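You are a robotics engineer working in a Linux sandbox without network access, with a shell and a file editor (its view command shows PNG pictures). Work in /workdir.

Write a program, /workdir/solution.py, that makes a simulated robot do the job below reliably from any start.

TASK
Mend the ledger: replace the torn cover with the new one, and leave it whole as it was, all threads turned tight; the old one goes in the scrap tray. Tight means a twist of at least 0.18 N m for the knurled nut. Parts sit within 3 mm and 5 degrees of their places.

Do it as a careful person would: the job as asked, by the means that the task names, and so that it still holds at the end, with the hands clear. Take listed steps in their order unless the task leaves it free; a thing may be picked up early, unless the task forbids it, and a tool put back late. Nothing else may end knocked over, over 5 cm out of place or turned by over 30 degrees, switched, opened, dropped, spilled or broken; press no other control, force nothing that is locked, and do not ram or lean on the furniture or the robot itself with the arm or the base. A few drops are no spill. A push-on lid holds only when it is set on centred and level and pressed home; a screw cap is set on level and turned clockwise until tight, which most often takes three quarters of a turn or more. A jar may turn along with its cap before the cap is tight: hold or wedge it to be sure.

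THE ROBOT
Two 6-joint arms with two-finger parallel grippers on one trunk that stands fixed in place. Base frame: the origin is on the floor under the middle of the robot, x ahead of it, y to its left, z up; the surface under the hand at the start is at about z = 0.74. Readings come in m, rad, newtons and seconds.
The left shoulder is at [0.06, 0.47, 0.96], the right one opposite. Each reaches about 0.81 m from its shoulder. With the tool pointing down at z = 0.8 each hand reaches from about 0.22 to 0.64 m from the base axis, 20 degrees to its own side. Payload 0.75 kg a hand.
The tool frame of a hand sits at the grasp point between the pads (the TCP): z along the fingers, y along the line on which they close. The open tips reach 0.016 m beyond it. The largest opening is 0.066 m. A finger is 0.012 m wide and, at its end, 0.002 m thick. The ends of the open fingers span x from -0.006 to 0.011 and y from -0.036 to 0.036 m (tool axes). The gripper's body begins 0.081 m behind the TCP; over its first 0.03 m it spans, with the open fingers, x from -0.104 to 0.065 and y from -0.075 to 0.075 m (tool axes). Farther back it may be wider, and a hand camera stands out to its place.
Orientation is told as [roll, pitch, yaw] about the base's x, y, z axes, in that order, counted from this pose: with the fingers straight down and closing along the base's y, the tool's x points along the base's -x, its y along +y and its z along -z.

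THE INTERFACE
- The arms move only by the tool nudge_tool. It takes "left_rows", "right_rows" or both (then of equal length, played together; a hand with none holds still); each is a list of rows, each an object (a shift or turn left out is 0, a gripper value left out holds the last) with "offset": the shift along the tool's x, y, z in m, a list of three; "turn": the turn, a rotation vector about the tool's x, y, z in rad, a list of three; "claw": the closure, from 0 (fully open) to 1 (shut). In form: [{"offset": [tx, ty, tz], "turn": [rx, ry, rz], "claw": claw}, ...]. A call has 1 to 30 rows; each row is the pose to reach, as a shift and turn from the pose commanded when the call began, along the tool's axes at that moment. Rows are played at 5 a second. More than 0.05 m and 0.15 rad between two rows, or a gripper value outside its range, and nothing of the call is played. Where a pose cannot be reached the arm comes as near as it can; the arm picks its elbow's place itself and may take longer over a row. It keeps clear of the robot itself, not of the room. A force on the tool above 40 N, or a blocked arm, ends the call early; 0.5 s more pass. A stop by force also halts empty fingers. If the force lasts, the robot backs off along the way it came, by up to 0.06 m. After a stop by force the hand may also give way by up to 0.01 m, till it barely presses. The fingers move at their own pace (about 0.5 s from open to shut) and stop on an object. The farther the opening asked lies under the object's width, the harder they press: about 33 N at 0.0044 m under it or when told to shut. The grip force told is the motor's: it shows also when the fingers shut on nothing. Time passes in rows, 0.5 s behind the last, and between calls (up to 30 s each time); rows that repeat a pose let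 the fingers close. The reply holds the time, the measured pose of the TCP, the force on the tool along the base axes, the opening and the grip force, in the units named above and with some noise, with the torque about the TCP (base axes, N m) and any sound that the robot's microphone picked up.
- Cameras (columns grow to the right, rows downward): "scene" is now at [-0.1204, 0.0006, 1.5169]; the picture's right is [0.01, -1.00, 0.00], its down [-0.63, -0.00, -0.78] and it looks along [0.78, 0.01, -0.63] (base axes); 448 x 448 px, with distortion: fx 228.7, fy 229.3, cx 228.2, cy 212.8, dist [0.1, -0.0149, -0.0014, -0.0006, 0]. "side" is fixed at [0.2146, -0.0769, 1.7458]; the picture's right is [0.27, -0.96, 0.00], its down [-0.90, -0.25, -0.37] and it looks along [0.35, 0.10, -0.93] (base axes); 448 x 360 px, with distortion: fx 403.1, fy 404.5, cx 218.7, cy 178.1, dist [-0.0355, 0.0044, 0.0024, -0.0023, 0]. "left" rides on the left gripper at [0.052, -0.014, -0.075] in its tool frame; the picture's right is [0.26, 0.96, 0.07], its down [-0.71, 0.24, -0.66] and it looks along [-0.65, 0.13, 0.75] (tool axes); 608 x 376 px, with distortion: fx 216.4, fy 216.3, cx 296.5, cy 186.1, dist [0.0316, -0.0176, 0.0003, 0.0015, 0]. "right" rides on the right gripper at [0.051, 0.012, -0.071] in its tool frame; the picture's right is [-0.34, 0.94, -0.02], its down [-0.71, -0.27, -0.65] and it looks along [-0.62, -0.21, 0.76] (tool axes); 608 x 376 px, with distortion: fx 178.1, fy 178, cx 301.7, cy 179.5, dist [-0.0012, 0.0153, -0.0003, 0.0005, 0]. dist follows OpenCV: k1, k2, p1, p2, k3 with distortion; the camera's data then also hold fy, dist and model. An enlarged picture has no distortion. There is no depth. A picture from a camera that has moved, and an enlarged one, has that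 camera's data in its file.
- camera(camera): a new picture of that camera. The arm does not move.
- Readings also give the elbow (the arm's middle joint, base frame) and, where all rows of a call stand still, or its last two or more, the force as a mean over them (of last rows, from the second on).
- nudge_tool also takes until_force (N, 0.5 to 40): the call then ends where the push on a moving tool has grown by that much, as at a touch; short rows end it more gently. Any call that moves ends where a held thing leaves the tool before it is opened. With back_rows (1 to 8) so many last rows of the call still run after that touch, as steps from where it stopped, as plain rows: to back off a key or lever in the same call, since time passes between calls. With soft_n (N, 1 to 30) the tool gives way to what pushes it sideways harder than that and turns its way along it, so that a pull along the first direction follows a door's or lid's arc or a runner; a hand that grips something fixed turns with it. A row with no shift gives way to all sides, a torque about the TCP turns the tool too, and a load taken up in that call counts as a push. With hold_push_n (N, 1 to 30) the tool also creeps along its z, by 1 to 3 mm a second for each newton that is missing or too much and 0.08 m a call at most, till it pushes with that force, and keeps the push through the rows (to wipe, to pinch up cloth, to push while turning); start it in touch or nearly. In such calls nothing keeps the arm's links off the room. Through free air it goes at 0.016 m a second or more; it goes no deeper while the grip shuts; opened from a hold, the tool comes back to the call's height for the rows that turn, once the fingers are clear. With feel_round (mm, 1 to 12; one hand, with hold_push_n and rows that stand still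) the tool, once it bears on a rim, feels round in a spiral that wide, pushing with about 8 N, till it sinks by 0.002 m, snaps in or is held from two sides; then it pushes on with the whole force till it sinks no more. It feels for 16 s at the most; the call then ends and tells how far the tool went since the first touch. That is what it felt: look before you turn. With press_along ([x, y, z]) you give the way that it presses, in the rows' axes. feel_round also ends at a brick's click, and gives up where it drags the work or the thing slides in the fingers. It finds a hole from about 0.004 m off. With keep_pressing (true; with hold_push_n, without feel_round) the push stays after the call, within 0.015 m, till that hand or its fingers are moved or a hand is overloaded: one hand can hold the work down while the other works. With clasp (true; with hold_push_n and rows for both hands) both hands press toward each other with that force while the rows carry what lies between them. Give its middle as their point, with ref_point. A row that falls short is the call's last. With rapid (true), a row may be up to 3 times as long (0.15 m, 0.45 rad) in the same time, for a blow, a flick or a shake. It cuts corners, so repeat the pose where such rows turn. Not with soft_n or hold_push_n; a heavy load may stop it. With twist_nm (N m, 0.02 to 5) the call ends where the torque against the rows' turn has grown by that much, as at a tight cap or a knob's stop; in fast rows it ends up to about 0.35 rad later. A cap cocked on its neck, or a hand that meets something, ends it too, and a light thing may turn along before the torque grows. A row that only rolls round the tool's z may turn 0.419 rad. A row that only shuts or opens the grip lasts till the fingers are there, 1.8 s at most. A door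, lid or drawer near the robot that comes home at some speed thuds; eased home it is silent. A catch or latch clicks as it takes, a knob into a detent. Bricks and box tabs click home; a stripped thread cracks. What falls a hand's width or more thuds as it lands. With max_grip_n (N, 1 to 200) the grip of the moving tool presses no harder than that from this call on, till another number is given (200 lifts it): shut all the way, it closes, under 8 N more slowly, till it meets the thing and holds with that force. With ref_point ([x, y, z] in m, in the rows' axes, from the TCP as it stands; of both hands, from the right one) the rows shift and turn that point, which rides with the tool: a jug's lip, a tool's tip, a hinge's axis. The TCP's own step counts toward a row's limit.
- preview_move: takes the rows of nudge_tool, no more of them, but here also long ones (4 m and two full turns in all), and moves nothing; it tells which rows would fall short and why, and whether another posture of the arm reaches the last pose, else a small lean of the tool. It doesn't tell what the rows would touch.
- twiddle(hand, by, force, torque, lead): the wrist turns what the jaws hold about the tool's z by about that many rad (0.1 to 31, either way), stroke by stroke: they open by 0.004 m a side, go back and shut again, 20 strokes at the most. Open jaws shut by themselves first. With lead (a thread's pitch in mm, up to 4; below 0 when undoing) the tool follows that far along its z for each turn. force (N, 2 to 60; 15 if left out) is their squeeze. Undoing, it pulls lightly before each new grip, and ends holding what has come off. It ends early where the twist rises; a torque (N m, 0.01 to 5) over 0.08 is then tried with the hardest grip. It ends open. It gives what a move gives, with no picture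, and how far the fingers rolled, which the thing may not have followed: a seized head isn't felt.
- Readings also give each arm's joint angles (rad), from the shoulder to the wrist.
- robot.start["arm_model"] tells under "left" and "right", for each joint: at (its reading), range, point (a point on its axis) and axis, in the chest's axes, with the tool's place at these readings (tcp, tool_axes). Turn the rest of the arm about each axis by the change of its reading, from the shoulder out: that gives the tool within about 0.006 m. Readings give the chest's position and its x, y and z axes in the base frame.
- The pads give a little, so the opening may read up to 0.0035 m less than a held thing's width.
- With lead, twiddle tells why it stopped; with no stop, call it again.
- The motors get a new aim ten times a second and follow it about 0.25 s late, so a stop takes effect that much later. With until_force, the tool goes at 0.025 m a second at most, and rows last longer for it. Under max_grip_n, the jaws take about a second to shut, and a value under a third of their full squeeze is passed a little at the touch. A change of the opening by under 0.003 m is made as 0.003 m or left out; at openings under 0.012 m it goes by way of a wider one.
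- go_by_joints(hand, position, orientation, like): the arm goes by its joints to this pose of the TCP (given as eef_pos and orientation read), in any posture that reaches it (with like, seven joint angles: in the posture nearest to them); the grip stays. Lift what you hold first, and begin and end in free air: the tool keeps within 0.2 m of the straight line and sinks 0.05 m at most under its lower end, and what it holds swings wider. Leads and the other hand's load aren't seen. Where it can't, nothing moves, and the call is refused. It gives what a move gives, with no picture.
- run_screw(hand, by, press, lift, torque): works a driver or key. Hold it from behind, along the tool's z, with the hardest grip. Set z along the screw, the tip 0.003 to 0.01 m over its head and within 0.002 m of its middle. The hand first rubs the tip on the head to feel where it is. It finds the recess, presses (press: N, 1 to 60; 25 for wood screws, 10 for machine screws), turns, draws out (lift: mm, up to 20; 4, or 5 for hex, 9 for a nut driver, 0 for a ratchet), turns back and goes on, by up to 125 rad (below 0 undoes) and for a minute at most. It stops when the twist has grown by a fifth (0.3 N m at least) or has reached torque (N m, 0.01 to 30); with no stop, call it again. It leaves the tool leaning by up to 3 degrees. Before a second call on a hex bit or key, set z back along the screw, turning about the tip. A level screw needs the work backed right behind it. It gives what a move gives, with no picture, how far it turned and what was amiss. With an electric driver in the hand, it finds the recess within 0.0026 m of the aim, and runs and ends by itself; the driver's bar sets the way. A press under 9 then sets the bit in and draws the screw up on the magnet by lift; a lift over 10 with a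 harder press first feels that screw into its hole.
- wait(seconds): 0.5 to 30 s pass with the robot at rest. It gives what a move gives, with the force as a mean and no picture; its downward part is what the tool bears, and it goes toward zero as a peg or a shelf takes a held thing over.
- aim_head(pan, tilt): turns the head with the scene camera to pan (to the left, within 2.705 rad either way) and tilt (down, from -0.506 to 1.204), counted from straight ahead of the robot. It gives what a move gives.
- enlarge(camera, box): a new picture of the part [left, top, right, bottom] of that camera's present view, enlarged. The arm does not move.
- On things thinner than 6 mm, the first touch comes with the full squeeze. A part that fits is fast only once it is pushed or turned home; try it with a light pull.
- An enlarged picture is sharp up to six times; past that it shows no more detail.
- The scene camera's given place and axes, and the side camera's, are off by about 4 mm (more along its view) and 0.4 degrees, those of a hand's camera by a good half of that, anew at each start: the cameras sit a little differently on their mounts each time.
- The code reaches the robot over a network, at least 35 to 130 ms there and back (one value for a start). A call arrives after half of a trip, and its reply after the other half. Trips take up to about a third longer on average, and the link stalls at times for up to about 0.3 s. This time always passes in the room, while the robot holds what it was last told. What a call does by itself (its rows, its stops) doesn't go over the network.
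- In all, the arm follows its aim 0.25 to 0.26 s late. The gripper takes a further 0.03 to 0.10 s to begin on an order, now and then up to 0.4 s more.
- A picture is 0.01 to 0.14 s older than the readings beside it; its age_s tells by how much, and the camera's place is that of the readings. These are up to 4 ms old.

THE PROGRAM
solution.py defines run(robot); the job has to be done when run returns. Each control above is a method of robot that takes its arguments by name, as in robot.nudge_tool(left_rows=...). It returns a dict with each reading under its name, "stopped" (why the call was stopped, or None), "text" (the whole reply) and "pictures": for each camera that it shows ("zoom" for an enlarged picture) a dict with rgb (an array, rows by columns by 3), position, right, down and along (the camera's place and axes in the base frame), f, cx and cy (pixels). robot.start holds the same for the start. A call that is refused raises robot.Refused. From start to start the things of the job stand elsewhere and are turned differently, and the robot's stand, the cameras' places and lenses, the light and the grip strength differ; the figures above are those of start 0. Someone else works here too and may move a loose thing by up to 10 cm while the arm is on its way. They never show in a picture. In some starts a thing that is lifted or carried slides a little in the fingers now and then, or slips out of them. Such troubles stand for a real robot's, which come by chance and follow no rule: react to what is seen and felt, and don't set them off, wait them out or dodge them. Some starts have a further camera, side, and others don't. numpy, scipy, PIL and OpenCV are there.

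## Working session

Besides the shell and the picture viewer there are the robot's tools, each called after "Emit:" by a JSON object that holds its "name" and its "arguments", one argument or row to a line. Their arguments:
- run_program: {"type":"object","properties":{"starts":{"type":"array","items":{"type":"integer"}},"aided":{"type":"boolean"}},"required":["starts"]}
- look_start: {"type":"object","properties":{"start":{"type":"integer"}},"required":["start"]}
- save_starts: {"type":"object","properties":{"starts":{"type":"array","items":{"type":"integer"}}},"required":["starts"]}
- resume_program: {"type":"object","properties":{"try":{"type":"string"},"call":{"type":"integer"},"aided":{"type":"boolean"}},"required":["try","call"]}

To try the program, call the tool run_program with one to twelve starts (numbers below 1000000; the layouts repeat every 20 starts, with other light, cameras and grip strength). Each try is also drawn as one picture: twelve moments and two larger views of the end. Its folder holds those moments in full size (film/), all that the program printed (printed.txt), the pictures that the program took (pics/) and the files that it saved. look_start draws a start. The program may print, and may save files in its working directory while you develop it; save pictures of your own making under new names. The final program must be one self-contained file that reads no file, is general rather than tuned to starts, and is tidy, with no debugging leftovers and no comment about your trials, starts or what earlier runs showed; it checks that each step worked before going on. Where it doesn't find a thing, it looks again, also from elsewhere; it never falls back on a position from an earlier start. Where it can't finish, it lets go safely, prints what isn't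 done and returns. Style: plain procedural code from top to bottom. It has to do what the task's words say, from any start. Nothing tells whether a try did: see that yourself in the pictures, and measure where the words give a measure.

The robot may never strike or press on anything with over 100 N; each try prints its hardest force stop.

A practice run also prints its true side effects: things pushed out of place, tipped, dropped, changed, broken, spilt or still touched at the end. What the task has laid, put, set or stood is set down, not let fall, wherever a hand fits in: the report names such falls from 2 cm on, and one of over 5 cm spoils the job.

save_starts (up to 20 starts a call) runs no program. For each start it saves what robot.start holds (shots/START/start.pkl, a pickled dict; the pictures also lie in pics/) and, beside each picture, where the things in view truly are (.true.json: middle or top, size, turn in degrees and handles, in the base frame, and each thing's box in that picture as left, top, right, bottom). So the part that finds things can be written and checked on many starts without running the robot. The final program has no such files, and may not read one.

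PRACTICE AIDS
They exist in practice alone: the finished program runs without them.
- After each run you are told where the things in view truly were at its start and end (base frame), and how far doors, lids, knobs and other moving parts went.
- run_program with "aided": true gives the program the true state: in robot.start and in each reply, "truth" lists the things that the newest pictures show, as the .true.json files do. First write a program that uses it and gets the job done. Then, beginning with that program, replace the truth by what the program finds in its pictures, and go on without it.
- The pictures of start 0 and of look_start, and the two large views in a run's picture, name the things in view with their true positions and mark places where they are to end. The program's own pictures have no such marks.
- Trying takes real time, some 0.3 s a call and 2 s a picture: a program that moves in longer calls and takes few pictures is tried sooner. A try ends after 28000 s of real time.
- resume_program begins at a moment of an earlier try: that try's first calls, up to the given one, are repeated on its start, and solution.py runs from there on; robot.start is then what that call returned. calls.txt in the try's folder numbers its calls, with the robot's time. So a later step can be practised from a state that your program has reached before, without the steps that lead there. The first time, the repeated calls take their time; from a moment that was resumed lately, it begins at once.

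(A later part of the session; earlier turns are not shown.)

```bash
cd /workdir/dev; cat src/g_*.py src/h_*.py src/i_*.py
```

```text
# ---------------------------------------------------------------- getting ready

book = ["ledger", "torn", "nut0", "nut1"]

# Hand poses round a thing: outward, sideways, up, and then the turns about these axes.
VANTAGES = [(-0.02, 0, 0.15, 0, 0.2, 0), (0.02, 0, 0.08, 0, 0, 1.3), (0, -0.08, 0.09, -0.35, 0, 0.4),
            (-0.04, 0, 0.07, 0, -0.3, 0), (0, 0.08, 0.09, 0.35, 0, -0.4), (0.02, 0, 0.07, 0, 0, -1.3),
            (0.02, 0, 0.11, 0, 0, -2.6), (-0.02, 0, 0.09, 0, 0.35, 0), (-0.1, 0, 0.17, 0, 0.1, 0),
            (-0.02, 0.08, 0.11, -0.3, 0.15, -0.4), (-0.02, -0.08, 0.11, 0.3, 0.15, 0.4)]


def reach_of(hand, points):
    """How far points lie from a shoulder, seen from above."""
    return norm((points - carry(pose_of(flaws[hand][:3], flaws[hand][3:6]), SHOULDER[hand]))[..., :2])


def overreach(hand, pose):
    """How far the wrist would lie beyond the arm's easy reach."""
    return norm(wrist_from_shoulder(hand, inv(pose_of(flaws[hand][:3], flaws[hand][3:6])) @ pose)) - 0.585


def within_reach(hand, pose):
    inward = -unit(wrist_from_shoulder(hand, pose) * (1, 1, 0))
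    return pose_of(1.1 * max(overreach(hand, pose), 0) * inward) @ pose


def steady_view(robot, hand):
    act(robot.wait, seconds=0.5)
    return snap(robot, hand)


def calibrate(robot, hand, spot, groups):
    """Look at the things from many sides to learn how the arm's readings are off."""
    names = list(dict.fromkeys(name for members, _ in groups for name in members))
    middle = within_reach(hand, facing(hand, spot)) @ DOWN @ at(x=-0.03)
    views = []
    for x, y, z, roll, pitch, yaw in VANTAGES:
        travel(robot, hand, within_reach(hand, middle @ at(x, y, z) @ about(roll, pitch) @ about(z=yaw) @ DOWN))
        views.append(steady_view(robot, hand))
    flaws[hand] = np.zeros(len(FLAW_SPREAD))
    for shift, turn in ((0.008, 0.045), (0.002, 0.008)):
        for view in views:
            view["pose"] = camera_pose(hand, view, flaws[hand])
        seen = [sight for sight in (sightings(view, names, shift, turn) for view in views) if sight]
        if len(seen) < 7:
            return False
        misses = solve_flaws(hand, seen, groups)
    return sum(miss < 0.7 for miss in misses) >= 8


def find(robot, layout, above=(), **doubts):
    """Search the table for things, and again with the head turned if they don't show."""
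    for pan in (None, -0.3, 0.3, 0.0):
        if pan is not None:
            act(robot.aim_head, pan=pan, tilt=0.9)
            survey(robot)
        view = search(robot, layout, above, **doubts)
        if view:
            return view
    raise Trouble(f"can't find the {LABELS[next(iter(layout))]}")


def overview(robot):
    """Take the empty hands out of the scene camera's way and survey the table."""
    for hand in SHOULDER:
        if hand not in held:
            park(robot, hand)
    act(robot.aim_head, pan=0, tilt=0.9)
    survey(robot)


def ready_right(robot):
    """Find the ledger and the new cover, their size and the table's height, and calibrate the right arm."""
    place.clear()
    size.update({name: np.ones(3) for name in size})
    overview(robot)
    view = find(robot, {name: on_ledger(name) for name in book}, rise=0, stretches=[(0.04, 0.04, 0.04)])
    size["new"] = size["ledger"]
    find(robot, {"new": at()}, book, lean=0)
    both, before = book + ["new"], place["ledger"]
    groups = [(book, freedom(place["ledger"], (0.002, 0.002, 0.002), (0.01, 0.01, 0.005))),
              (["new"], freedom(place["new"], (0.003, 0.003, 0.003), (0, 0, 0.005))),
              (both, freedom(place["ledger"], stretches=[(0.012, 0.012, 0.012)]))]
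    if not calibrate(robot, "right", carry(before, (0, 0, 0.06)), groups):
        raise Trouble("the right hand's pictures don't agree with each other")
    size.update(dict.fromkeys(["post0", "post1", "tip0", "tip1"], size["ledger"]))
    table["height"] = place["new"][2, 3]
    table["home"] = on_table(place["ledger"])
    seen, _, _ = fit([view], book, freedom(place["ledger"], (0.005, 0.003, 0.007)), place)
    table["scene fix"] = place["ledger"] @ inv(seen["ledger"]) @ table["scene fix"]
    return True


def ready_left(robot):
    """Find the scrap tray and calibrate the left arm over it."""
    overview(robot)
    stretches = [(0.04, 0, 0), (0, 0.04, 0)]
    find(robot, {"tray": at()}, book + ["new"], rise=0, lean=0, stretches=stretches)
    groups = [(["tray"], freedom(place["tray"], (0.003, 0.003, 0.001), (0, 0, 0.01), np.divide(stretches, 4))),
              (book, freedom(place["ledger"], (0, 0, 0.0001)))]
    if not calibrate(robot, "left", carry(place["tray"], (0, 0, 0.07)) - (0, 0.05, 0), groups):
        raise Trouble("the left hand's pictures don't agree with each other")
    return True


def find_ledger(robot):
    find(robot, {name: on_ledger(name) for name in book}, rise=0.001, lean=0.01)
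    place.update({name: on_table(place["ledger"]) @ on_ledger(name) for name in book})


def find_tray(robot):
    known = size["tray"]
    find(robot, {"tray": at()}, book, rise=0, lean=0, stretches=[(0.01, 0, 0), (0, 0.01, 0)])
    size["tray"] = known


def find_cover(robot, name):
    """Find a loose cover, whatever it lies on; tells whether that is the bare table."""
    find(robot, {name: at(z=0.02)}, rise=0.02, lean=0.06)
    flat = place[name][2, 3] < table["height"] + 0.012 and tilt_of(place[name]) < 0.06
    if flat:
        place[name] = on_table(place[name])
    return flat


def support_of(point, eye):
    """The height of the topmost thing on which a nut would lie that shows on this sight line."""
    height = table["height"]
    for name in {"ledger", "torn", "new"} & set(place):
        for corners, _, _ in SHAPES[name]:
            corners = carry(place[name], corners * size[name])
            top = corners[:, 2].max()
            spot = shadow(point, eye, top + NUT_TOP / 2)
            if cv2.pointPolygonTest(cv2.convexHull(np.float32(corners[:, :2])), spot.tolist(), False) > 0:
                height = max(height, top)
    return height


def brass_spots():
    """The nut-sized spots on the map that are yellower than what is round them, and by how much."""
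    yellow = cv2.blur(table["map"] @ np.float32([0, 1.2, -1]), (5, 5))
    around = [np.roll(yellow, step, (0, 1)) for step in np.rint(drum(8, 0, 0)[::4, :2]).astype(int)]
    excess = yellow - np.maximum(np.sort(around, 0)[-3], 0)
    peaks = np.argwhere((excess == cv2.dilate(excess, np.ones((7, 7)))) & (excess > 0.25) & (table["top"] > 0))
    return [(np.r_[MAP_CORNER + CELL * cell, table["height"]], excess[tuple(cell)]) for cell in peaks]


def find_nut(name):
    """Find a loose nut, most likely near where it was last. It may have dropped back on its post."""
    eye, post = table["view"]["pose"][:3, 3], name.replace("nut", "tip")
    other = place["nut1" if name == "nut0" else "nut0"] @ at(z=NUT_TOP / 2)
    found = []
    for point, excess in brass_spots():
        height = support_of(point, eye)
        spot = shadow(point, eye, height + NUT_TOP / 2)
        if norm(shadow(point, eye, other[2, 3]) - other[:2, 3]) > 0.018:
            found.append((np.log(excess) - 3 * norm(spot - place[name][:2, 3]), at(*spot, height)))
    if not found:
        raise Trouble(f"can't find the {LABELS[name]}")
    place[name] = max(found, key=lambda entry: entry[0])[1]
    if post in book and norm(place[name][:2, 3] - place[post][:2, 3]) < 0.009:
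        place[name] = place.pop(post) @ at(z=THREAD_START)
        book[book.index(post)] = name

# ---------------------------------------------------------------- handling

CARRY_HEIGHT = 0.105
SPINE_OPENING = 0.047
NUT_GRIP = 0.0195
NUT_OPENING = 0.044
PADS = np.array([0.0027, 0.0, 0.0])


def look(robot, hand, names, shift=0.004, turn=0.03, rise=0.0005, lean=0.003):
    """Check and correct the place of things in a new picture from the hand."""
    view = steady_view(robot, hand)
    middle = at(*corners_of(names).mean(0)) @ about(z=yaw_of(place[names[0]]))
    for wider, needed in ((1, 0.45), (3, 0.58)):
        ways = freedom(middle, (wider * shift, wider * shift, rise), (lean, lean, wider * turn))
        places, share, count = fit([view], names, ways, place)
        if share > needed and count > 15:
            accept(places)
            return
    raise Trouble(f"the {LABELS[names[0]]} isn't where it was")


def brass_view(robot, camera, points):
    """A close view that shows only how yellow things are, which the glints on brass hardly change."""
    view = snap(robot, camera, points)
    yellow = view["tone"] @ np.float32([0.5, 0.5, -1])
    view["tone"] = 5 + yellow[..., None] * np.float32([1, 1, -2]) / 3
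    for key in ("tone", "clear"):
        view[key] = cv2.resize(view[key], None, fx=1 / 3, fy=1 / 3, interpolation=cv2.INTER_AREA)
    view["focal"], view["middle"] = view["focal"] / 3, (view["middle"] - 1) / 3
    return view


def see_brass(robot, name, doubt=0.003):
    """Check and correct the place of a nut or a post in the right hand's view; its height only if that is far off."""
    margins = 1.5 * doubt * block(-1, 1, -1, 1, 0, 0)
    act(robot.wait, seconds=0.5)
    view = brass_view(robot, "right", np.vstack([corners_of([name]) + margin for margin in margins]))
    places, share, count = fit([view], [name], freedom(place[name], (doubt, doubt, 0.002)), place)
    if share < 0.48 or count < 3:
        raise Trouble(f"the {LABELS[name]} isn't where it should be")
    rise = places[name][2, 3] - place[name][2, 3]
    if name.startswith("nut"):
        place[name] = at(z=rise - np.clip(rise, -0.0025, 0.0018)) @ place[name]
    was, now = corners_of([name]).mean(0), corners_of([name], places).mean(0)
    for part in book if name in book else [name]:
        place[part] = at(*shadow(now, view["pose"][:3, 3], was[2]) - was[:2]) @ place[part]


def raised(pose, height=CARRY_HEIGHT):
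    """The pose, at least this high over the table."""
    return at(z=max(table["height"] + height - pose[2, 3], 0)) @ pose


def move_over(robot, hand, pose):
    """Up, across and down to a pose."""
    if hand in held:
        glide(robot, hand, raised(hand_pose(hand)), raised(pose), pose, pace=0.016)
        return
    withdraw(robot, hand)
    travel(robot, hand, raised(pose, 0.13))
    glide(robot, hand, pose)


def note_grip(hand, name):
    held[hand] = (name, inv(hand_pose(hand)) @ place[name])


def grip(robot, hand, name):
    """Shut the fingers on a nut or a cover's spine."""
    set_opening(robot, hand, 0)
    check_grip(hand, name)
    note_grip(hand, name)


def has_grip(hand, name):
    width = (0.0258 if name.startswith("nut") else 0.0325) * size[name][0]
    return abs(opening(hand) - width) < 0.004


def check_grip(hand, name):
    if not has_grip(hand, name):
        raise Trouble(f"the fingers don't have the {LABELS[name]}")


def let_go(robot, hand, width):
    held.pop(hand, None)
    set_opening(robot, hand, width)


def holding_at(hand, pose):
    """The hand's pose that gives what it holds this pose."""
    return pose @ inv(held[hand][1])


def nut_over(spot):
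    """The upright right hand's pose that brings the underside of the nut in it to a spot."""
    pose = facing("right", spot)
    return at(*spot - (pose @ held["right"][1])[:3, 3]) @ pose


def touch_down(robot, hand, pose):
    """Lower the hand to a pose and on, till what it holds bears on something."""
    glide(robot, hand, at(z=0.006) @ pose, pace=0.008)
    for depth in np.arange(0.003, 0.016, 0.003):
        goal = at(z=-depth) @ pose
        creep(robot, hand, goal)
        if miss_of(hand, goal)[2] < -0.0022:
            follow(robot, hand, [])
            return
    raise Trouble(f"nothing bears the {LABELS[held[hand][0]]}")


def circle_down(robot, seat, first, last, radius, twist=0.0):
    """Sink from one height over a seat to another in widening circles, so that a hole finds its post."""
    turns = [at(share * radius * np.cos(k), share * radius * np.sin(k), first + share * (last - first))
             @ seat @ about(z=twist * np.sin(0.6 * k)) for k, share in enumerate(np.linspace(0.15, 1, 22))]
    creep(robot, "right", *turns, at(z=last - 0.0005) @ seat, pace=0.004)


def roll(robot, spot, angle, pace=0.36, **options):
    """Turn the right hand's last joint to an angle, while its wrist keeps the pads' middle at a spot."""
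    joints, start = joints_for("right", read_pose("right")), hand_pose("right")
    effect = leverage("right", joints)[:3, [1, 3, 4]]
    drift = spot - carry(start, PADS)
    drift[2] *= abs(drift[2]) > 0.0015
    turn, path = angle - joints[5], []
    for share in np.linspace(0, 1, int(abs(turn) / pace) + 2)[1:]:
        orbit = carry(start @ about(z=share * turn), PADS) - carry(start, PADS)
        shoulder, swing, pitch = np.linalg.solve(effect, share * drift - orbit)
        path.append(joints + (0, shoulder, 0, swing, pitch, share * turn))
    return follow(robot, "right", path, rapid=pace > 0.12, **options)


# ---------------------------------------------------------------- room on the table

FINGER_ROOM = 0.062


def footprint(name, pose):
    """Points spread over a thing's underside."""
    corners = SHAPES[name][0][0] * size[name]
    xs, ys, _ = np.linspace(corners.min(0), corners.max(0), 2 + int(np.ptp(corners) / 0.022)).T
    return carry(pose, [(x, y, 0) for x in xs for y in ys])


def gap_to(name, pose, points):
    """How far points lie from a thing's footprint; below zero inside it."""
    corners = SHAPES[name][0][0][:, :2] * size[name][:2]
    local = (points[..., :2] - pose[:2, 3]) @ level(pose)[:2, :2]
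    beyond = np.maximum(corners.min(0) - local, local - corners.max(0))
    return norm(np.maximum(beyond, 0)) + np.minimum(beyond.max(-1), 0)


def map_room():
    """Map how far each spot is from the table's edge and from foreign things, and from these alone."""
    known = np.zeros(MAP_SHAPE, np.uint8)
    for _, ring, _, _ in outlines(place, table["view"]["pose"][:3, 3]):
        paint(known, ring, 1)
    free = cv2.morphologyEx(table["bare"] | cv2.dilate(known, np.ones((9, 9))), cv2.MORPH_CLOSE, np.ones((5, 5)))
    before = np.uint8(np.cumsum(table["top"], 0) < 4)
    table["room"] = CELL * cv2.distanceTransform(free & table["top"], cv2.DIST_L2, 5)
    table["headroom"] = CELL * cv2.distanceTransform(free | before, cv2.DIST_L2, 5)


def mapped(key, points):
    cells = np.clip(np.rint((points[..., :2] - MAP_CORNER) / CELL), 0, np.subtract(MAP_SHAPE, 1)).astype(int)
    return table[key][cells[..., 0], cells[..., 1]]


def on_table(pose):
    return at(z=table["height"] - pose[2, 3]) @ level(pose)


def free_pose(hand, name, others, reach):
    """The nearest pose at which a thing lies on the table, within reach and at given gaps from the others."""
    middle = footprint(name, at()).mean(0)
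    handles = [(x * size[name][0] * (name == "ledger"), 0, 0) for x in POST_X]
    steps = 0.03 * np.sinh(np.linspace(-3, 3, 51))
    shifts = np.stack(np.meshgrid(steps, steps, 0), -1).reshape(-1, 1, 3)
    found = []
    for yaw in np.linspace(-0.42, 0.42, 13):
        pose = on_table(place[name]) @ at(*middle) @ about(z=yaw) @ at(*-middle)
        body, grips = footprint(name, pose) + shifts, carry(pose, handles) + shifts
        margins = [mapped("room", body.mean(1, keepdims=True)) - 0.06 - middle[1] * (name != "ledger") / 2,
                   mapped("headroom", body) - 0.01, mapped("headroom", grips) - 0.1,
                   reach - reach_of(hand, grips), reach_of(hand, grips) - 0.25]
        for other, there, gap in others:
            margins += [gap_to(other, there, body) - gap, gap_to(other, there, grips) - FINGER_ROOM - 0.006]
        lack = np.maximum(-np.transpose([margin.min(1) for margin in margins]), 0)
        cost = 30 * norm(lack) + np.hypot(norm(shifts[:, 0]), 0.1 * yaw)
        found.append((cost.min(), at(*shifts[cost.argmin(), 0]) @ pose))
    return min(found, key=lambda entry: entry[0])[1]


def neighbours(name):
    return [(other, place[other], 0.05 if other.startswith("nut") else 0.025) for other in place if other != name]


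def lay_aside(robot, hand):
    """Set what a hand holds down on the nearest free spot."""
    name = held[hand][0]
    spot = free_pose(hand, name, neighbours(name), 0.53)
    pose = nut_over(spot[:3, 3]) if name.startswith("nut") else holding_at(hand, spot)
    move_over(robot, hand, at(z=0.02) @ pose)
    touch_down(robot, hand, pose)
    let_go(robot, hand, NUT_OPENING)
    place[name] = on_table(place[name])
```

```bash
cd /workdir/dev; cat src/j_*.py src/k_*.py src/l_*.py
```

```text
# ---------------------------------------------------------------- the nuts

STROKE = 2.85
TIGHT = 0.22


def grip_spot(name):
    return place[name][:3, 3] + NUT_GRIP * UP


def reach_nut(robot, name):
    """Bring the open fingers down round a nut."""
    set_opening(robot, "right", NUT_OPENING)
    move_over(robot, "right", facing("right", grip_spot(name) + 0.035 * UP))
    if name in book:
        look(robot, "right", book)
    see_brass(robot, name, 0.004)
    pose = facing("right", grip_spot(name)) @ at(*-PADS)
    glide(robot, "right", at(z=0.02) @ pose, at(z=0.003) @ pose, pace=0.008)
    settle(robot, "right", pose, 0.0008)


def pick_nut(robot, name):
    reach_nut(robot, name)
    grip(robot, "right", name)


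def wind_up(robot, name, angle):
    """Turn the open fingers round a nut to an angle, and centre them on it."""
    roll(robot, grip_spot(name), angle, width=NUT_OPENING, max_grip_n=200)
    see_brass(robot, name)
    now = hand_pose("right")
    settle(robot, "right", at(*grip_spot(name) - carry(now, PADS)) @ now, 0.0013)


def thread_left(name):
    return place[name][2, 3] - (place["ledger"] @ on_ledger(name))[2, 3]


def stroke(robot, name, way, anchor, pace=0.36, **options):
    """Give a nut most of a turn, on (1) or off (-1), leaning toward the anchor so that the ledger doesn't wander."""
    wind_up(robot, name, -way * STROKE)
    place[name] = at(z=np.clip(-0.0009 * way, -thread_left(name), THREAD_START - thread_left(name))) @ place[name]
    pull = np.clip(0.3 * (anchor - grip_spot(name)), -0.001, 0.001) * (1, 1, 0)
    stopped = roll(robot, grip_spot(name) + pull, way * STROKE, pace, width=0, **options)
    check_grip("right", name)
    return stopped


def comes_free(robot, name):
    """Lift the gripped nut a little, and keep it if the ledger stays down."""
    low, post = hand_pose("right"), name.replace("nut", "tip")
    look(robot, "right", book)
    see_brass(robot, name)
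    settle(robot, "right", at(z=0.018) @ low, 0.004)
    hinge = freedom(place["ledger"] @ at(y=0.144), (0.002, 0.002, 0), (0.06, 0, 0.01))
    places, _, _ = fit([steady_view(robot, "right")], book[:2], hinge, place)
    if places["ledger"][2, 3] - place["ledger"][2, 3] > 0.006 or miss_of("right", low)[2] > -0.009:
        settle(robot, "right", low, 0.002)
        return False
    book[book.index(name)] = post
    place[post] = place[name] @ at(z=-THREAD_START)
    held["right"] = (name, inv(low) @ place[name])
    return True


def unscrew(robot, name):
    """Undo a nut and lift it off its post."""
    reach_nut(robot, name)
    anchor = grip_spot(name)
    for strokes in (8, 2, 2):
        for _ in range(strokes):
            stroke(robot, name, -1, anchor)
        if comes_free(robot, name):
            glide(robot, "right", raised(hand_pose("right")), pace=0.008)
            roll(robot, carry(hand_pose("right"), PADS), 0)
            return
    raise Trouble(f"the {LABELS[name]} doesn't come off")


def take_nut_off(robot, name):
    """Undo a nut and lay it on the table, out of the way."""
    take_stock(robot)
    if name in book:
        unscrew(robot, name)
    elif min(gap_to(other, place[other], place[name][:3, 3]) for other in ("ledger", "new")) < 0.025:
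        pick_nut(robot, name)
    else:
        return True
    lay_aside(robot, "right")
    return False


def set_nut_on(robot, name):
    """Fetch a nut and set it over the plain tip of its post."""
    post = name.replace("nut", "tip")
    pick_nut(robot, name)
    for _ in range(5):
        move_over(robot, "right", nut_over(place[post][:3, 3] + 0.05 * UP))
        see_brass(robot, post, 0.004)
        beside = place[post][:3, 3] - 0.4 * on_ledger(post)[0, 3] * place["ledger"][:3, 0]
        glide(robot, "right", nut_over(beside + 0.02 * UP))
        touch_down(robot, "right", nut_over(beside))
        place[name] = at(*place[name][:2, 3], beside[2])
        note_grip("right", name)
        glide(robot, "right", nut_over(beside + 0.02 * UP), nut_over(place[post][:3, 3] + 0.05 * UP), pace=0.01)
        see_brass(robot, name, 0.002)
        note_grip("right", name)
        see_brass(robot, post)
        seat = nut_over(place[post][:3, 3] + THREAD_START * UP)
        glide(robot, "right", at(z=0.01) @ seat, pace=0.008)
        settle(robot, "right", at(z=0.008) @ seat)
        circle_down(robot, seat, 0.0045, 0.0015, 0.003)
        creep(robot, "right", at(z=-0.002) @ hand_pose("right"))
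        if miss_of("right", seat)[2] > -0.002:
            let_go(robot, "right", NUT_OPENING)
            book[book.index(post)] = name
            del place[post]
            return
    raise Trouble(f"the {LABELS[name]} doesn't go on its post")


def tighten(robot, name):
    """Turn a seated nut on slowly with the hardest grip; tells whether the twist rose to tight."""
    wind_up(robot, name, -0.3)
    tight = roll(robot, grip_spot(name), 0.3, 0.025, width=0, twist_nm=TIGHT)
    roll(robot, carry(hand_pose("right"), PADS), joints_for("right", read_pose("right"))[5] + 0.08, 0.02)
    check_grip("right", name)
    let_go(robot, "right", NUT_OPENING)
    return tight


def put_nut_on(robot, name):
    """Spin a nut on with a light grip till it resists, and tighten it."""
    take_stock(robot)
    if name not in book:
        set_nut_on(robot, name)
    reach_nut(robot, name)
    anchor = grip_spot(name)
    for _ in range(12):
        pace, twist = (0.36, 0.14) if thread_left(name) > 0.0012 else (0.2, 0.08)
        if stroke(robot, name, 1, anchor, pace, twist_nm=twist, max_grip_n=14):
            reach_nut(robot, name)
            if thread_left(name) < 0.003 and tighten(robot, name):
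                return True
    raise Trouble(f"the {LABELS[name]} doesn't get tight")


# ---------------------------------------------------------------- the covers

PITCHES = (0.0, 0.15, 0.3, 0.5)
NUT_REACH = 0.565


def spine_grasp(hand, cover, back, pitch):
    """A hand's pose across a cover's spine, shifted and leaning back toward the end nearer to its shoulder."""
    turn = np.pi * (cover[:2, 0] @ (cover[:2, 3] - SHOULDER[hand][:2]) < 0)
    height = 0.005 + 0.016 * np.cos(pitch) + 0.009 * np.sin(pitch)
    return cover @ about(z=turn) @ at(-back, 0, height) @ about(y=-pitch) @ DOWN


def least_pitch(hand, name, *poses):
    """The least lean at which a hand reaches the middle of a cover's spine in all these poses."""
    for pitch in PITCHES:
        if all(overreach(hand, raised(spine_grasp(hand, pose, 0, pitch))) < 0 for pose in poses):
            return pitch
    raise Trouble(f"the {LABELS[name]} is out of reach")


def easy_grasp(name):
    """The right hand's plainest grasp on a loose cover that is in reach and has room beside the ledger, or None."""
    grasps = [(back, pitch) for back in (0.0, 0.025, -0.025) for pitch in PITCHES]
    for grasp in sorted(grasps, key=lambda grasp: abs(grasp[0]) + 0.2 * grasp[1]):
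        pose = spine_grasp("right", place[name], *grasp)
        if gap_to("ledger", place["ledger"], pose[:3, 3]) > FINGER_ROOM and overreach("right", raised(pose)) < 0:
            return grasp
    return None


def take_cover(robot, hand, name, back, pitch, **doubts):
    set_opening(robot, hand, SPINE_OPENING)
    move_over(robot, hand, spine_grasp(hand, place[name], back, pitch) @ at(z=-0.07))
    look(robot, hand, book if name in book else [name], **doubts)
    pose = spine_grasp(hand, place[name], back, pitch)
    seen = place[name]
    glide(robot, hand, pose @ at(z=-0.03), pose @ at(z=-0.002), pace=0.008)
    settle(robot, hand, pose, 0.0015)
    grip(robot, hand, name)
    held[hand] = (name, inv(hand_pose(hand)) @ seen)


def see_cover_held(robot, hand):
    """See how a cover lies in the fingers."""
    name = held[hand][0]
    view = steady_view(robot, hand)
    for wider in (1, 3):
        ways = freedom(hand_pose(hand) @ at(z=0.01), (0.003, 0.001, 0.002), (0.02, 0.04, 0.02))
        places, share, _ = fit([view], [name], np.multiply(ways, wider), place)
        if share > 0.48:
            accept(places)
            note_grip(hand, name)
            return
    raise Trouble(f"the {LABELS[name]} has shifted in the fingers")


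def tipped(pose, angle):
    """The pose of a cover or of the ledger with its spine raised about the free edge."""
    width = 0.144 * size["ledger"][1]
    return pose @ at(y=width) @ about(x=-angle) @ at(y=-width)


def shift_ledger(robot, goal):
    """Ease the ledger's spine off the table and drag it to a pose."""
    cover = book[1]
    take_cover(robot, "right", cover, 0, least_pitch("right", "ledger", place[cover], goal @ on_ledger(cover)))
    first, last, down = (holding_at("right", pose @ on_ledger(cover)) for pose in
                         (tipped(on_table(place["ledger"]), 0.06), tipped(goal, 0.06), tipped(goal, 0.01)))
    del held["right"]
    glide(robot, "right", first, pace=0.003, push=6 * UP)
    glide(robot, "right", last, pace=0.004, push=6 * UP + 2 * unit(last[:3, 3] - first[:3, 3]))
    glide(robot, "right", down, pace=0.003)
    let_go(robot, "right", SPINE_OPENING)


def slide_new_cover(robot, grasp, kept_free):
    """Tip the new cover, so that what lies on it slides off, and draw it along the table to a free place."""
    goal = free_pose("right", "new", neighbours("new") + [("ledger", pose, 0.025) for pose in kept_free], 0.54)
    take_cover(robot, "right", "new", *grasp)
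    start = on_table(place["new"])
    path = [tipped(start, 0.2), tipped(between(start, goal, 0.3), 0.34), tipped(goal, 0.34), tipped(goal, 0.07)]
    glide(robot, "right", *(holding_at("right", at(z=-0.003) @ pose) for pose in path), pace=0.008)
    touch_down(robot, "right", holding_at("right", goal))
    let_go(robot, "right", SPINE_OPENING)


def make_room(robot):
    """Get the new cover clear of the ledger, and both within the right hand's reach."""
    take_stock(robot)
    map_room()
    tray = ("tray", place["tray"], 0.005)
    far = max(reach_of("right", place[nut][:3, 3]) for nut in book[2:]) > NUT_REACH
    goal = free_pose("right", "ledger", [tray], NUT_REACH - 0.013) if far else place["ledger"]
    body = footprint("new", place["new"])
    gaps = [gap_to("ledger", pose, body).min() for pose in (place["ledger"], goal)]
    grasp = easy_grasp("new")
    if grasp is None:
        fingers = ("tip0", place["new"], FINGER_ROOM + 0.002)
        shift_ledger(robot, free_pose("right", "ledger", [tray, fingers], 0.65))
    elif min(gaps) < 0.003 or grasp != (0, 0):
        beyond = [place["ledger"] @ at(x, 0.16) for x in (-0.2, 0, 0.2) if gaps[0] < 0]
        slide_new_cover(robot, grasp, [goal] + beyond)
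    elif far:
        shift_ledger(robot, goal)
    else:
        return True
    return False


def lift_cover(robot, hand, name, back, pitch):
    """Take a cover however it lies, lift it straight up and level it."""
    take_cover(robot, hand, name, back, pitch, rise=0.004, lean=0.02)
    glide(robot, hand, at(z=0.04) @ hand_pose(hand), pace=0.005)
    see_cover_held(robot, hand)
    glide(robot, hand, holding_at(hand, at(z=0.085) @ on_table(place[name])), pace=0.008)
    see_cover_held(robot, hand)


def hand_over(robot):
    """Pass the torn cover from the right hand to the left."""
    way = np.sign(-held["right"][1][0, 0])
    meeting = at(0.48, 0, table["height"] + 0.09) @ about(z=way * np.pi / 2)
    move_over(robot, "right", holding_at("right", meeting))
    see_cover_held(robot, "right")
    take_cover(robot, "left", "torn", 0.075, 0.5, rise=0.004, lean=0.02)
    let_go(robot, "right", SPINE_OPENING)
    glide(robot, "right", hand_pose("right") @ at(z=-0.07))
    park(robot, "right")


def lay_in_tray(robot):
    """Lay the torn cover from the left hand on the tray's floor, with room for a finger beside the spine."""
    see_cover_held(robot, "left")
    tray = place["tray"]
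    turn = about(z=np.pi * (held["left"][1][0, 0] * tray[:3, 0] @ (tray[:3, 3] - SHOULDER["left"]) > 0))
    spare = 0.218 * size["tray"][1] - 0.16 * size["torn"][1]
    inside = turn @ at(0, np.clip(0.036 - spare / 2, 0, spare / 2 - 0.007) - 0.064 * size["torn"][1], 0.004)
    move_over(robot, "left", holding_at("left", tray @ inside @ at(0.03, 0.11, 0.08)))
    look(robot, "left", ["tray"])
    see_cover_held(robot, "left")
    pose = holding_at("left", place["tray"] @ inside)
    glide(robot, "left", at(z=0.075) @ pose, at(z=0.045) @ pose, pace=0.012)
    touch_down(robot, "left", pose)
    let_go(robot, "left", opening("left") + 0.007)


def scrap_torn_cover(robot):
    """Take the torn cover off and lay it in the tray."""
    if "torn" in book:
        book[:] = ["ledger", "post0", "post1"]
        place.update(post0=place.pop("tip0"), post1=place.pop("tip1"))
    overview(robot)
    find_tray(robot)
    if not held:
        find_cover(robot, "torn")
        corners = footprint("torn", place["torn"])
        if gap_to("tray", place["tray"], corners).max() < 0.008 and corners[:, 2].max() < table["height"] + 0.025:
            return True
        if overreach("right", raised(spine_grasp("right", place["torn"], 0.06, 0.5))) < 0:
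            lift_cover(robot, "right", "torn", 0.06, 0.5)
        else:
            lift_cover(robot, "left", "torn", 0.04, least_pitch("left", "torn", place["torn"]))
    if "right" in held:
        hand_over(robot)
    lay_in_tray(robot)
    return False


def see_post(robot, post):
    move_over(robot, "right", facing("right", place[post][:3, 3] + 0.06 * UP))
    see_brass(robot, post, 0.005)
    return place[post][:3, 3]


def lower_new_cover(robot):
    """Lower the new cover over the two posts."""
    set_opening(robot, "right", FULL_OPENING)
    first, last = (see_post(robot, post) for post in ("post0", "post1"))
    bed = at(*(first + last) / 2 - SPINE_TOP * size["new"][0] * UP) @ about(z=np.arctan2(*(last - first)[1::-1]))
    place.update(ledger=bed @ inv(on_ledger("new")), post0=at(*first))
    take_cover(robot, "right", "new", 0, least_pitch("right", "new", place["new"], bed))
    for _ in range(4):
        move_over(robot, "right", holding_at("right", bed @ at(-0.04, 0.038, 0.045)))
        before = place["post0"][:3, 3]
        see_cover_held(robot, "right")
        see_brass(robot, "post0")
        bed = at(*place["post0"][:3, 3] - before) @ bed
        seat = holding_at("right", bed)
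        glide(robot, "right", at(z=0.04) @ seat, at(z=0.033) @ seat, pace=0.008)
        settle(robot, "right", at(z=0.031) @ seat)
        circle_down(robot, seat, 0.027, 0.0225, 0.003, 0.012)
        creep(robot, "right", at(z=-0.008) @ hand_pose("right"))
        if miss_of("right", seat)[2] > -0.018:
            break
    else:
        raise Trouble("the new cover doesn't go over the posts")
    touch_down(robot, "right", at(*-miss_of("right", seat)[:2]) @ seat)
    if miss_of("right", seat)[2] < -0.003:
        raise Trouble("the new cover sticks on the posts")
    let_go(robot, "right", SPINE_OPENING)


def fit_new_cover(robot):
    """Put the new cover on the ledger; if it lies on something, lay it on the table first."""
    overview(robot)
    if not find_cover(robot, "new"):
        lift_cover(robot, "right", "new", 0, least_pitch("right", "new", place["new"]))
        lay_aside(robot, "right")
        return False
    find_ledger(robot)
    lower_new_cover(robot)
    book[:] = ["ledger", "new", "tip0", "tip1"]
    del place["post0"], place["post1"]
    place.update({name: on_table(place["new"]) @ on_ledger(name) for name in book})
    return True


# ---------------------------------------------------------------- the job

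def take_stock(robot):
    """See afresh where the ledger, the tray and the parts that wait on the table are."""
    overview(robot)
    find_ledger(robot)
    find_tray(robot)
    if "new" not in book:
        find(robot, {"new": at()}, book, rise=0.001, lean=0)
        if gap_to("ledger", place["ledger"], footprint("new", place["new"])).min() < -0.004:
            place.update({name: tipped(place["ledger"], 0.024) @ on_ledger(name) for name in book})
    for name in ("nut0", "nut1"):
        if name not in book:
            find_nut(name)


def put_ledger_back(robot):
    """Return the ledger to where it lay, if the work has taken it away from there."""
    take_stock(robot)
    off = inv(table["home"] @ at(*COVER_MIDDLE)) @ place["ledger"] @ at(*COVER_MIDDLE)
    if norm(off[:2, 3]) < 0.025 and abs(yaw_of(off)) < 0.25:
        return True
    shift_ledger(robot, table["home"])
    return False


# Each step looks first, acts if need be, and tells whether its part of the job is done.
STEPS = [("finding the ledger and the new cover", ready_right), ("finding the scrap tray", ready_left),
         ("making room", make_room),
         ("taking the first nut off", take_nut_off, "nut0"), ("taking the second nut off", take_nut_off, "nut1"),
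         ("scrapping the torn cover", scrap_torn_cover), ("fitting the new cover", fit_new_cover),
         ("screwing the first nut tight", put_nut_on, "nut0"), ("screwing the second nut tight", put_nut_on, "nut1"),
         ("putting the ledger back in its place", put_ledger_back)]


def regain(robot, keep=None):
    """After a mishap, lay down what is still held, except for one thing, and draw the empty hands back."""
    for hand in SHOULDER:
        if hand in held and has_grip(hand, held[hand][0]):
            withdraw(robot, hand)
            travel(robot, hand, hand_pose(hand))
            if held[hand][0] == keep:
                continue
            lay_aside(robot, hand)
        let_go(robot, hand, SPINE_OPENING)
        if hand_pose(hand)[2, 3] < table["height"] + 0.15:
            glide(robot, hand, hand_pose(hand) @ at(z=-0.04), pace=0.01)


def attempt(robot, step, *arguments):
    try:
        return step(robot, *arguments)
    except (Trouble, robot.Refused) as trouble:
        print(f"Setback: {trouble}")
        return None


def run(robot):
    readings.update(robot.start)
    for number, (_, step, *arguments) in enumerate(STEPS):
        for _ in range(7):
            done = attempt(robot, step, *arguments)
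            if done:
                break
            if done is None:
                attempt(robot, regain, "torn")
        else:
            print("Not done: " + ", ".join(label for label, *_ in STEPS[number:]))
            break
    attempt(robot, regain)
    held.clear()
    attempt(robot, regain)
```

```bash
cd /workdir/dev; cat mk.py wrap.py ed.py s.sh v.py chk.py; cat x7.py; ls /workdir /workdir/dev
```

```text
# mk.py [exp.py|-|final] [run start call]
import sys,glob,pickle
src=''.join(open(f).read() for f in sorted(glob.glob('/workdir/dev/src/*.py')))
a=sys.argv[1:] or ['-']
if a[0]!='final':
    res=None
    if len(a)>1:
        L=pickle.load(open(f'/workdir/runs/{int(a[1]):03d}_start{a[2]}/log.pkl','rb')); res='/workdir/dev/resume.pkl'
        pickle.dump(L[int(a[3])][3],open(res,'wb')); print(L[int(a[3])][0],L[int(a[3])][2].get('t'))
    src+=open('/workdir/dev/wrap.py').read()+f'RESUME={res!r}\nRESUME_N={int(a[3]) if res else 0}\n'
    if a[0]!='-': src+=open('/workdir/dev/'+a[0]).read()
compile(src,'s','exec')
open('/workdir/solution.py','w').write(src.rstrip()+'\n')

# ================= dev wrapper
import pickle as _pk, copy as _cp, traceback as _tb, time as _tm, os as _os, sys as _sys
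np.set_printoptions(precision=4,suppress=True,linewidth=200)
LOG=[]; TRUTH={}
def dbg(*a):
    with open('dbg.txt','a') as f: print(len(LOG)-1,f"t{readings.get('t',0):.0f}",*a,file=f)
def _state():
    G=globals()
    return _cp.deepcopy({k:G[k] for k in('place','size','flaws','command','book','held','done') if k in G}|{'table':{k:v for k,v in table.items() if k in('height','scene fix','home')}})
class _Proxy:
    def __init__(s,r): s._r=r; s.start=r.start; s.Refused=r.Refused
    def __getattr__(s,n):
        def f(**kw):
            LOG[-1][3]=_state()
            r=getattr(s._r,n)(**kw)
            r['who']='>'.join(f.name for f in _tb.extract_stack() if f.name in _NAMES); LOG.append([n,kw,dict(r),None]); del r['who']
            if r.get('truth'): TRUTH['t']=r['truth']
            if r.get('stopped'): dbg('STOP',r['stopped'].replace('; the commanded pose is now the measured one','.')[11:])
            x={k:v for k,v in r.items() if not k.startswith(('left','right','chest','head','stop')) and k not in('text','pictures','truth','t','stopped')}
            if x and n not in('camera','enlarge'): dbg('EXTRA',x)
            return r
        return f
def _draw(view,names,places):
    im=np.clip(np.exp(view['tone'])-15,0,255).astype(np.uint8).copy()
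    e=expected_edges(view,names,places)
    if len(e['point']):
        g,f=match_edges(view,e,3)
        for p,gg,ff in zip(pixels(view,e['point']),g/edge_noise(e),f):
            cv2.circle(im,tuple((p*16).astype(int)),14,(0,255,0) if ff and abs(gg)<2.2 else (0,120,255) if ff else (255,0,255),-1,cv2.LINE_AA,4)
    return im
_fit=fit
def fit(views,names,ways,places):
    r=_fit(views,names,ways,places); who=_sys._getframe(1).f_code.co_name
    if who!='sightings' and views[0] is not table.get('view'):
        n=list(names)[0]; d=inv(places[n])@r[0][n]
        dbg('  fit',n+'+'*(len(names)>1),f'{r[1]:.2f} {r[2]:.0f} d',(d[:3,3]*1e3).round(1),np.degrees(turn_of(d)).round(1),'->',(r[0][n][:3,3]*1e3).round(1),round(np.degrees(yaw_of(r[0][n])),1),round(np.degrees(tilt_of(r[0][n])),1))
        _os.makedirs('fits',exist_ok=True); cv2.imwrite(f'fits/{len(LOG)-1:04d}_{n}.jpg',np.hstack([_draw(v,names,r[0]) for v in views])[...,::-1])
    return r
_solve=solve_flaws
def solve_flaws(hand,seen,groups):
    m=_solve(hand,seen,groups); dbg('cal',hand,np.round([s['share'] for s in seen],2),np.round(m,2),'\n    ',(flaws[hand]/FLAW_SPREAD).round(1),size['new'][0].round(4)); return m
def rshow(h,tag='',goal=None):
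    r=readings; H=hand_pose(h)
    dbg(tag,(H[:3,3]*1e3).round(1),'' if goal is None else f'miss {(miss_of(h,goal)[:3]*1e3).round(1)} {np.degrees(miss_of(h,goal)[3:]).round(1)}','q6',r[h+'_joint angles'][6],'F',r[h+'_ft_force'],'M',r[h+'_moment'],'w',r[h+'_gripper_width'],r[h+'_grasp_force'])
def tshow(robot,*names):
    robot.camera(camera='scene')
    dbg('    TRUE',*[f"{t['name'][:4]} {t.get('centre',t.get('top'))} {t['yaw']:.0f} {t.get('tilt')};" for t in TRUTH.get('t',[]) if t['name'] in names])
_NAMES={k for k,v in globals().items() if callable(v) and not k.startswith('_')}-{'run','act','play','follow'}
def _traced(f):
    def g(robot,*a,**k):
        dbg('STEP',f.__name__,*[x for x in a if isinstance(x,(int,str))],*[f'{(x[:2,3]*1e3).round()} {np.degrees(yaw_of(x)):.0f}' for x in a if isinstance(x,np.ndarray) and x.ndim==2],*[x for x in a if isinstance(x,tuple) and len(x)==2])
        return f(robot,*a,**k)
    return g
for _n in ('shift_ledger','slide_new_cover','tighten','tip_nut'):
    if _n in globals(): globals()[_n]=_traced(globals()[_n])
STEPS[:]=[(s[0],_traced(s[1]),*s[2:]) for s in STEPS]
Trouble.__init__=lambda s,m: dbg('TROUBLE',m,'>'.join(f.name for f in _tb.extract_stack() if f.name in _NAMES))
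_run=globals().get('run')
def print(*a,**k):
    if 'file' in k or not str(a[0]).startswith('Setback'): __import__('builtins').print(*a,**k)
def run(robot):
    LOG.extend([['old',{},{},None] for _ in range(RESUME_N)]); LOG.append(['start',{},robot.start,None]); readings.update(robot.start); t0=_tm.time()
    if RESUME:
        st=_pk.load(open(RESUME,'rb'))
        for k,v in st.items():
            g=globals()[k]
            if isinstance(g,list): g[:]=v
            else: g.update(v)
        for c in ('left','right','scene'): snap(_Proxy(robot),c)
    try: (globals().get('experiment') or _run)(_Proxy(robot))
    except Exception as e: dbg('EXC',repr(e),[(f.name,f.line[:60]) for f in _tb.extract_tb(e.__traceback__)[-4:]]); print(repr(e))
    dbg('END real',round(_tm.time()-t0),'cpu',round(_tm.process_time()))
    for e in LOG:
        for p in (e[2].get('pictures') or {}).values(): p['rgb']=cv2.imencode('.png',p['rgb'])[1]
    _pk.dump(LOG,open('log.pkl','wb'))
def sub(f,*pairs):
    p='/workdir/dev/'+(f if '.' in f else 'src/'+[x for x in __import__('os').listdir('/workdir/dev/src') if x.startswith(f+'_')][0]); s=open(p).read()
    for a,b in zip(pairs[::2],pairs[1::2]):
        assert a in s,(f,a); s=s.replace(a,b)
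    open(p,'w').write(s)
def put(name,text):
    """replace top-level function name by text ('' removes)"""
    import glob,re
    for p in glob.glob('/workdir/dev/src/*.py'):
        s=open(p).read(); m=re.search(r'^def '+name+r'\(.*?(?=^\S|\Z)',s,re.S|re.M)
        if m:
            s=s[:m.start()]+(text.strip('\n')+'\n\n\n' if text else '')+s[m.end():]
            open(p,'w').write(s.rstrip()+'\n'); return
    raise KeyError(name)
#!/bin/bash
# s.sh run [starts]: short summary
r=$(printf %03d $1); shift
for d in $(if [ $# = 0 ]; then ls -d /workdir/runs/${r}_*; else for s in $@; do echo /workdir/runs/${r}_start$s; done; fi); do echo -n "== ${d##*start}: "
grep -E 'STEP (shift|slide|tip_)|STOP|END|TROU|EXC' $d/dbg.txt | sed -E 's/ t[0-9]+ / /; s/STEP ([a-z]+).*/\1/; s/STOP row ([0-9]+) \(right hand\): the torque grew.*/tw\1/; s/STOP row ([0-9]+).*left the tool.*/lost\1/; s/STOP row.*force on.*/FORCE/; s/TROUBLE.*>([a-z_]+>[a-z_]+>[a-z_]+)$/T:\1/' | cut -c1-200 | tr '\n' '|'; echo; done
# v.py run start first last : print calls
from lib import *
r,s,a,b=map(int,sys.argv[1:5]); L=load(r,s); pat=sys.argv[5] if len(sys.argv)>5 else ''
import re
last={}
for i in range(a,min(b+1,len(L))):
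    n,kw,rep,_=L[i]
    if n=='old': continue
    restore(L,i); who=rep.get('who','')
    h='left' if 'left_rows' in kw or kw.get('hand')=='left' else 'right'
    if n in('nudge_tool','go_by_joints') and re.search(pat,who):
        H=hand_pose(h)
        print(i,'>'.join(who.split('>')[-2:]),h[0],(H[:3,3]*1e3).round(1),'F',np.round(rep[h+'_ft_force']).astype(int),'Mz',rep[h+'_moment'][2],'w',round(rep[h+'_gripper_width']*1e3,1),'STOP' if rep['stopped'] else '')
    k=0; out=[]
    for t in rep.get('truth') or []:
        if t['name'] in('back board','new cover','torn cover','knurled nut') or (t['name']=='scrap tray' and 'top' in t):
            c=np.r_[np.array(t.get('centre',t.get('top')))*1e3,0 if 'nut' in t['name'] else t['yaw'],t.get('tilt') or 0]
            if not any(abs(c-o).max()<2.5 for o in last.get(t['name'],[])):
                last[t['name']]=(last.get(t['name'],[])+[c])[-3 if 'nut' in t['name'] else -1:]; out.append(f"{t['name'][:4]} {c.round().astype(int)}")
    if out: print('   ',i,'TRUE',*out)
import ast,builtins,glob,symtable,re
src=''.join(open(f).read() for f in sorted(glob.glob('/workdir/dev/src/*.py')))
top=symtable.symtable(src,'s','exec'); G={s.get_name() for s in top.get_symbols() if s.is_assigned() or s.is_imported()}
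def walk(t):
    for s in t.get_symbols():
        n=s.get_name()
        if s.is_global() and n not in G and not hasattr(builtins,n): print('undefined',n,'in',t.get_name())
    for c in t.get_children(): walk(c)
walk(top)
for n in G:
    if len(re.findall(r'\b'+n+r'\b',src))<2: print('unused',n)
for f in ast.walk(ast.parse(src)):
    if isinstance(f,ast.FunctionDef):
        st={n.id for n in ast.walk(f) if isinstance(n,ast.Name) and isinstance(n.ctx,ast.Store)}|{a.arg for a in f.args.args}
        ld={n.id for n in ast.walk(f) if isinstance(n,ast.Name) and isinstance(n.ctx,ast.Load)}
        if st-ld-{'_'}: print('unused local',f.name,st-ld)
        if st&G-{'name','hand'}: print('shadows',f.name,st&G-{'name','hand'})
print([i+1 for i,l in enumerate(src.splitlines()) if len(l)>120],len(src.splitlines()))
def experiment(robot):
    for pace in (0.016,0.016,0.016,0.016,0.016,0.016,0.005,0.005,0.016,0.016):
      try:
        seen=place['new']; take_cover(robot,'right','new',0,0); h0=hand_pose('right'); seen=h0@held['right'][1]
        glide(robot,'right',at(z=0.08)@h0,at(0,0.03,0.08)@h0,pace=pace); see_cover_held(robot,'right')
        dbg('RES',pace,(held['right'][1][:3,3]*1e3).round(1),np.degrees(tilt_of(place['new'])).round(1),readings['right_grasp_force'])
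        glide(robot,'right',at(z=0.02)@h0,h0,pace=0.01)
      except Trouble: dbg('RES',pace,'lost',readings['text'][-200:].split('measured one')[-1])
      let_go(robot,'right',SPINE_OPENING); place['new']=seen
/workdir:
dev
lay.py
mont.py
pics
runs
shots
solution.py
start0

/workdir/dev:
Tnew.pkl
base.py
cal9.pkl
chk.py
e1.py
e2.py
e3.py
e4.py
e5.py
e6.py
ed.py
lib.py
mk.py
off.py
old_j_steps.py
resume.pkl
s.sh
sol.py
src
t.py
t1.py
t2.py
t3.py
t4.py
t5.py
t6.py
t7.py
t8.py
t9.py
true5.pkl
v.py
vj.py
wrap.py
x1.py
x2.py
x3.py
x4.py
x5.py
x6.py
x7.py
```

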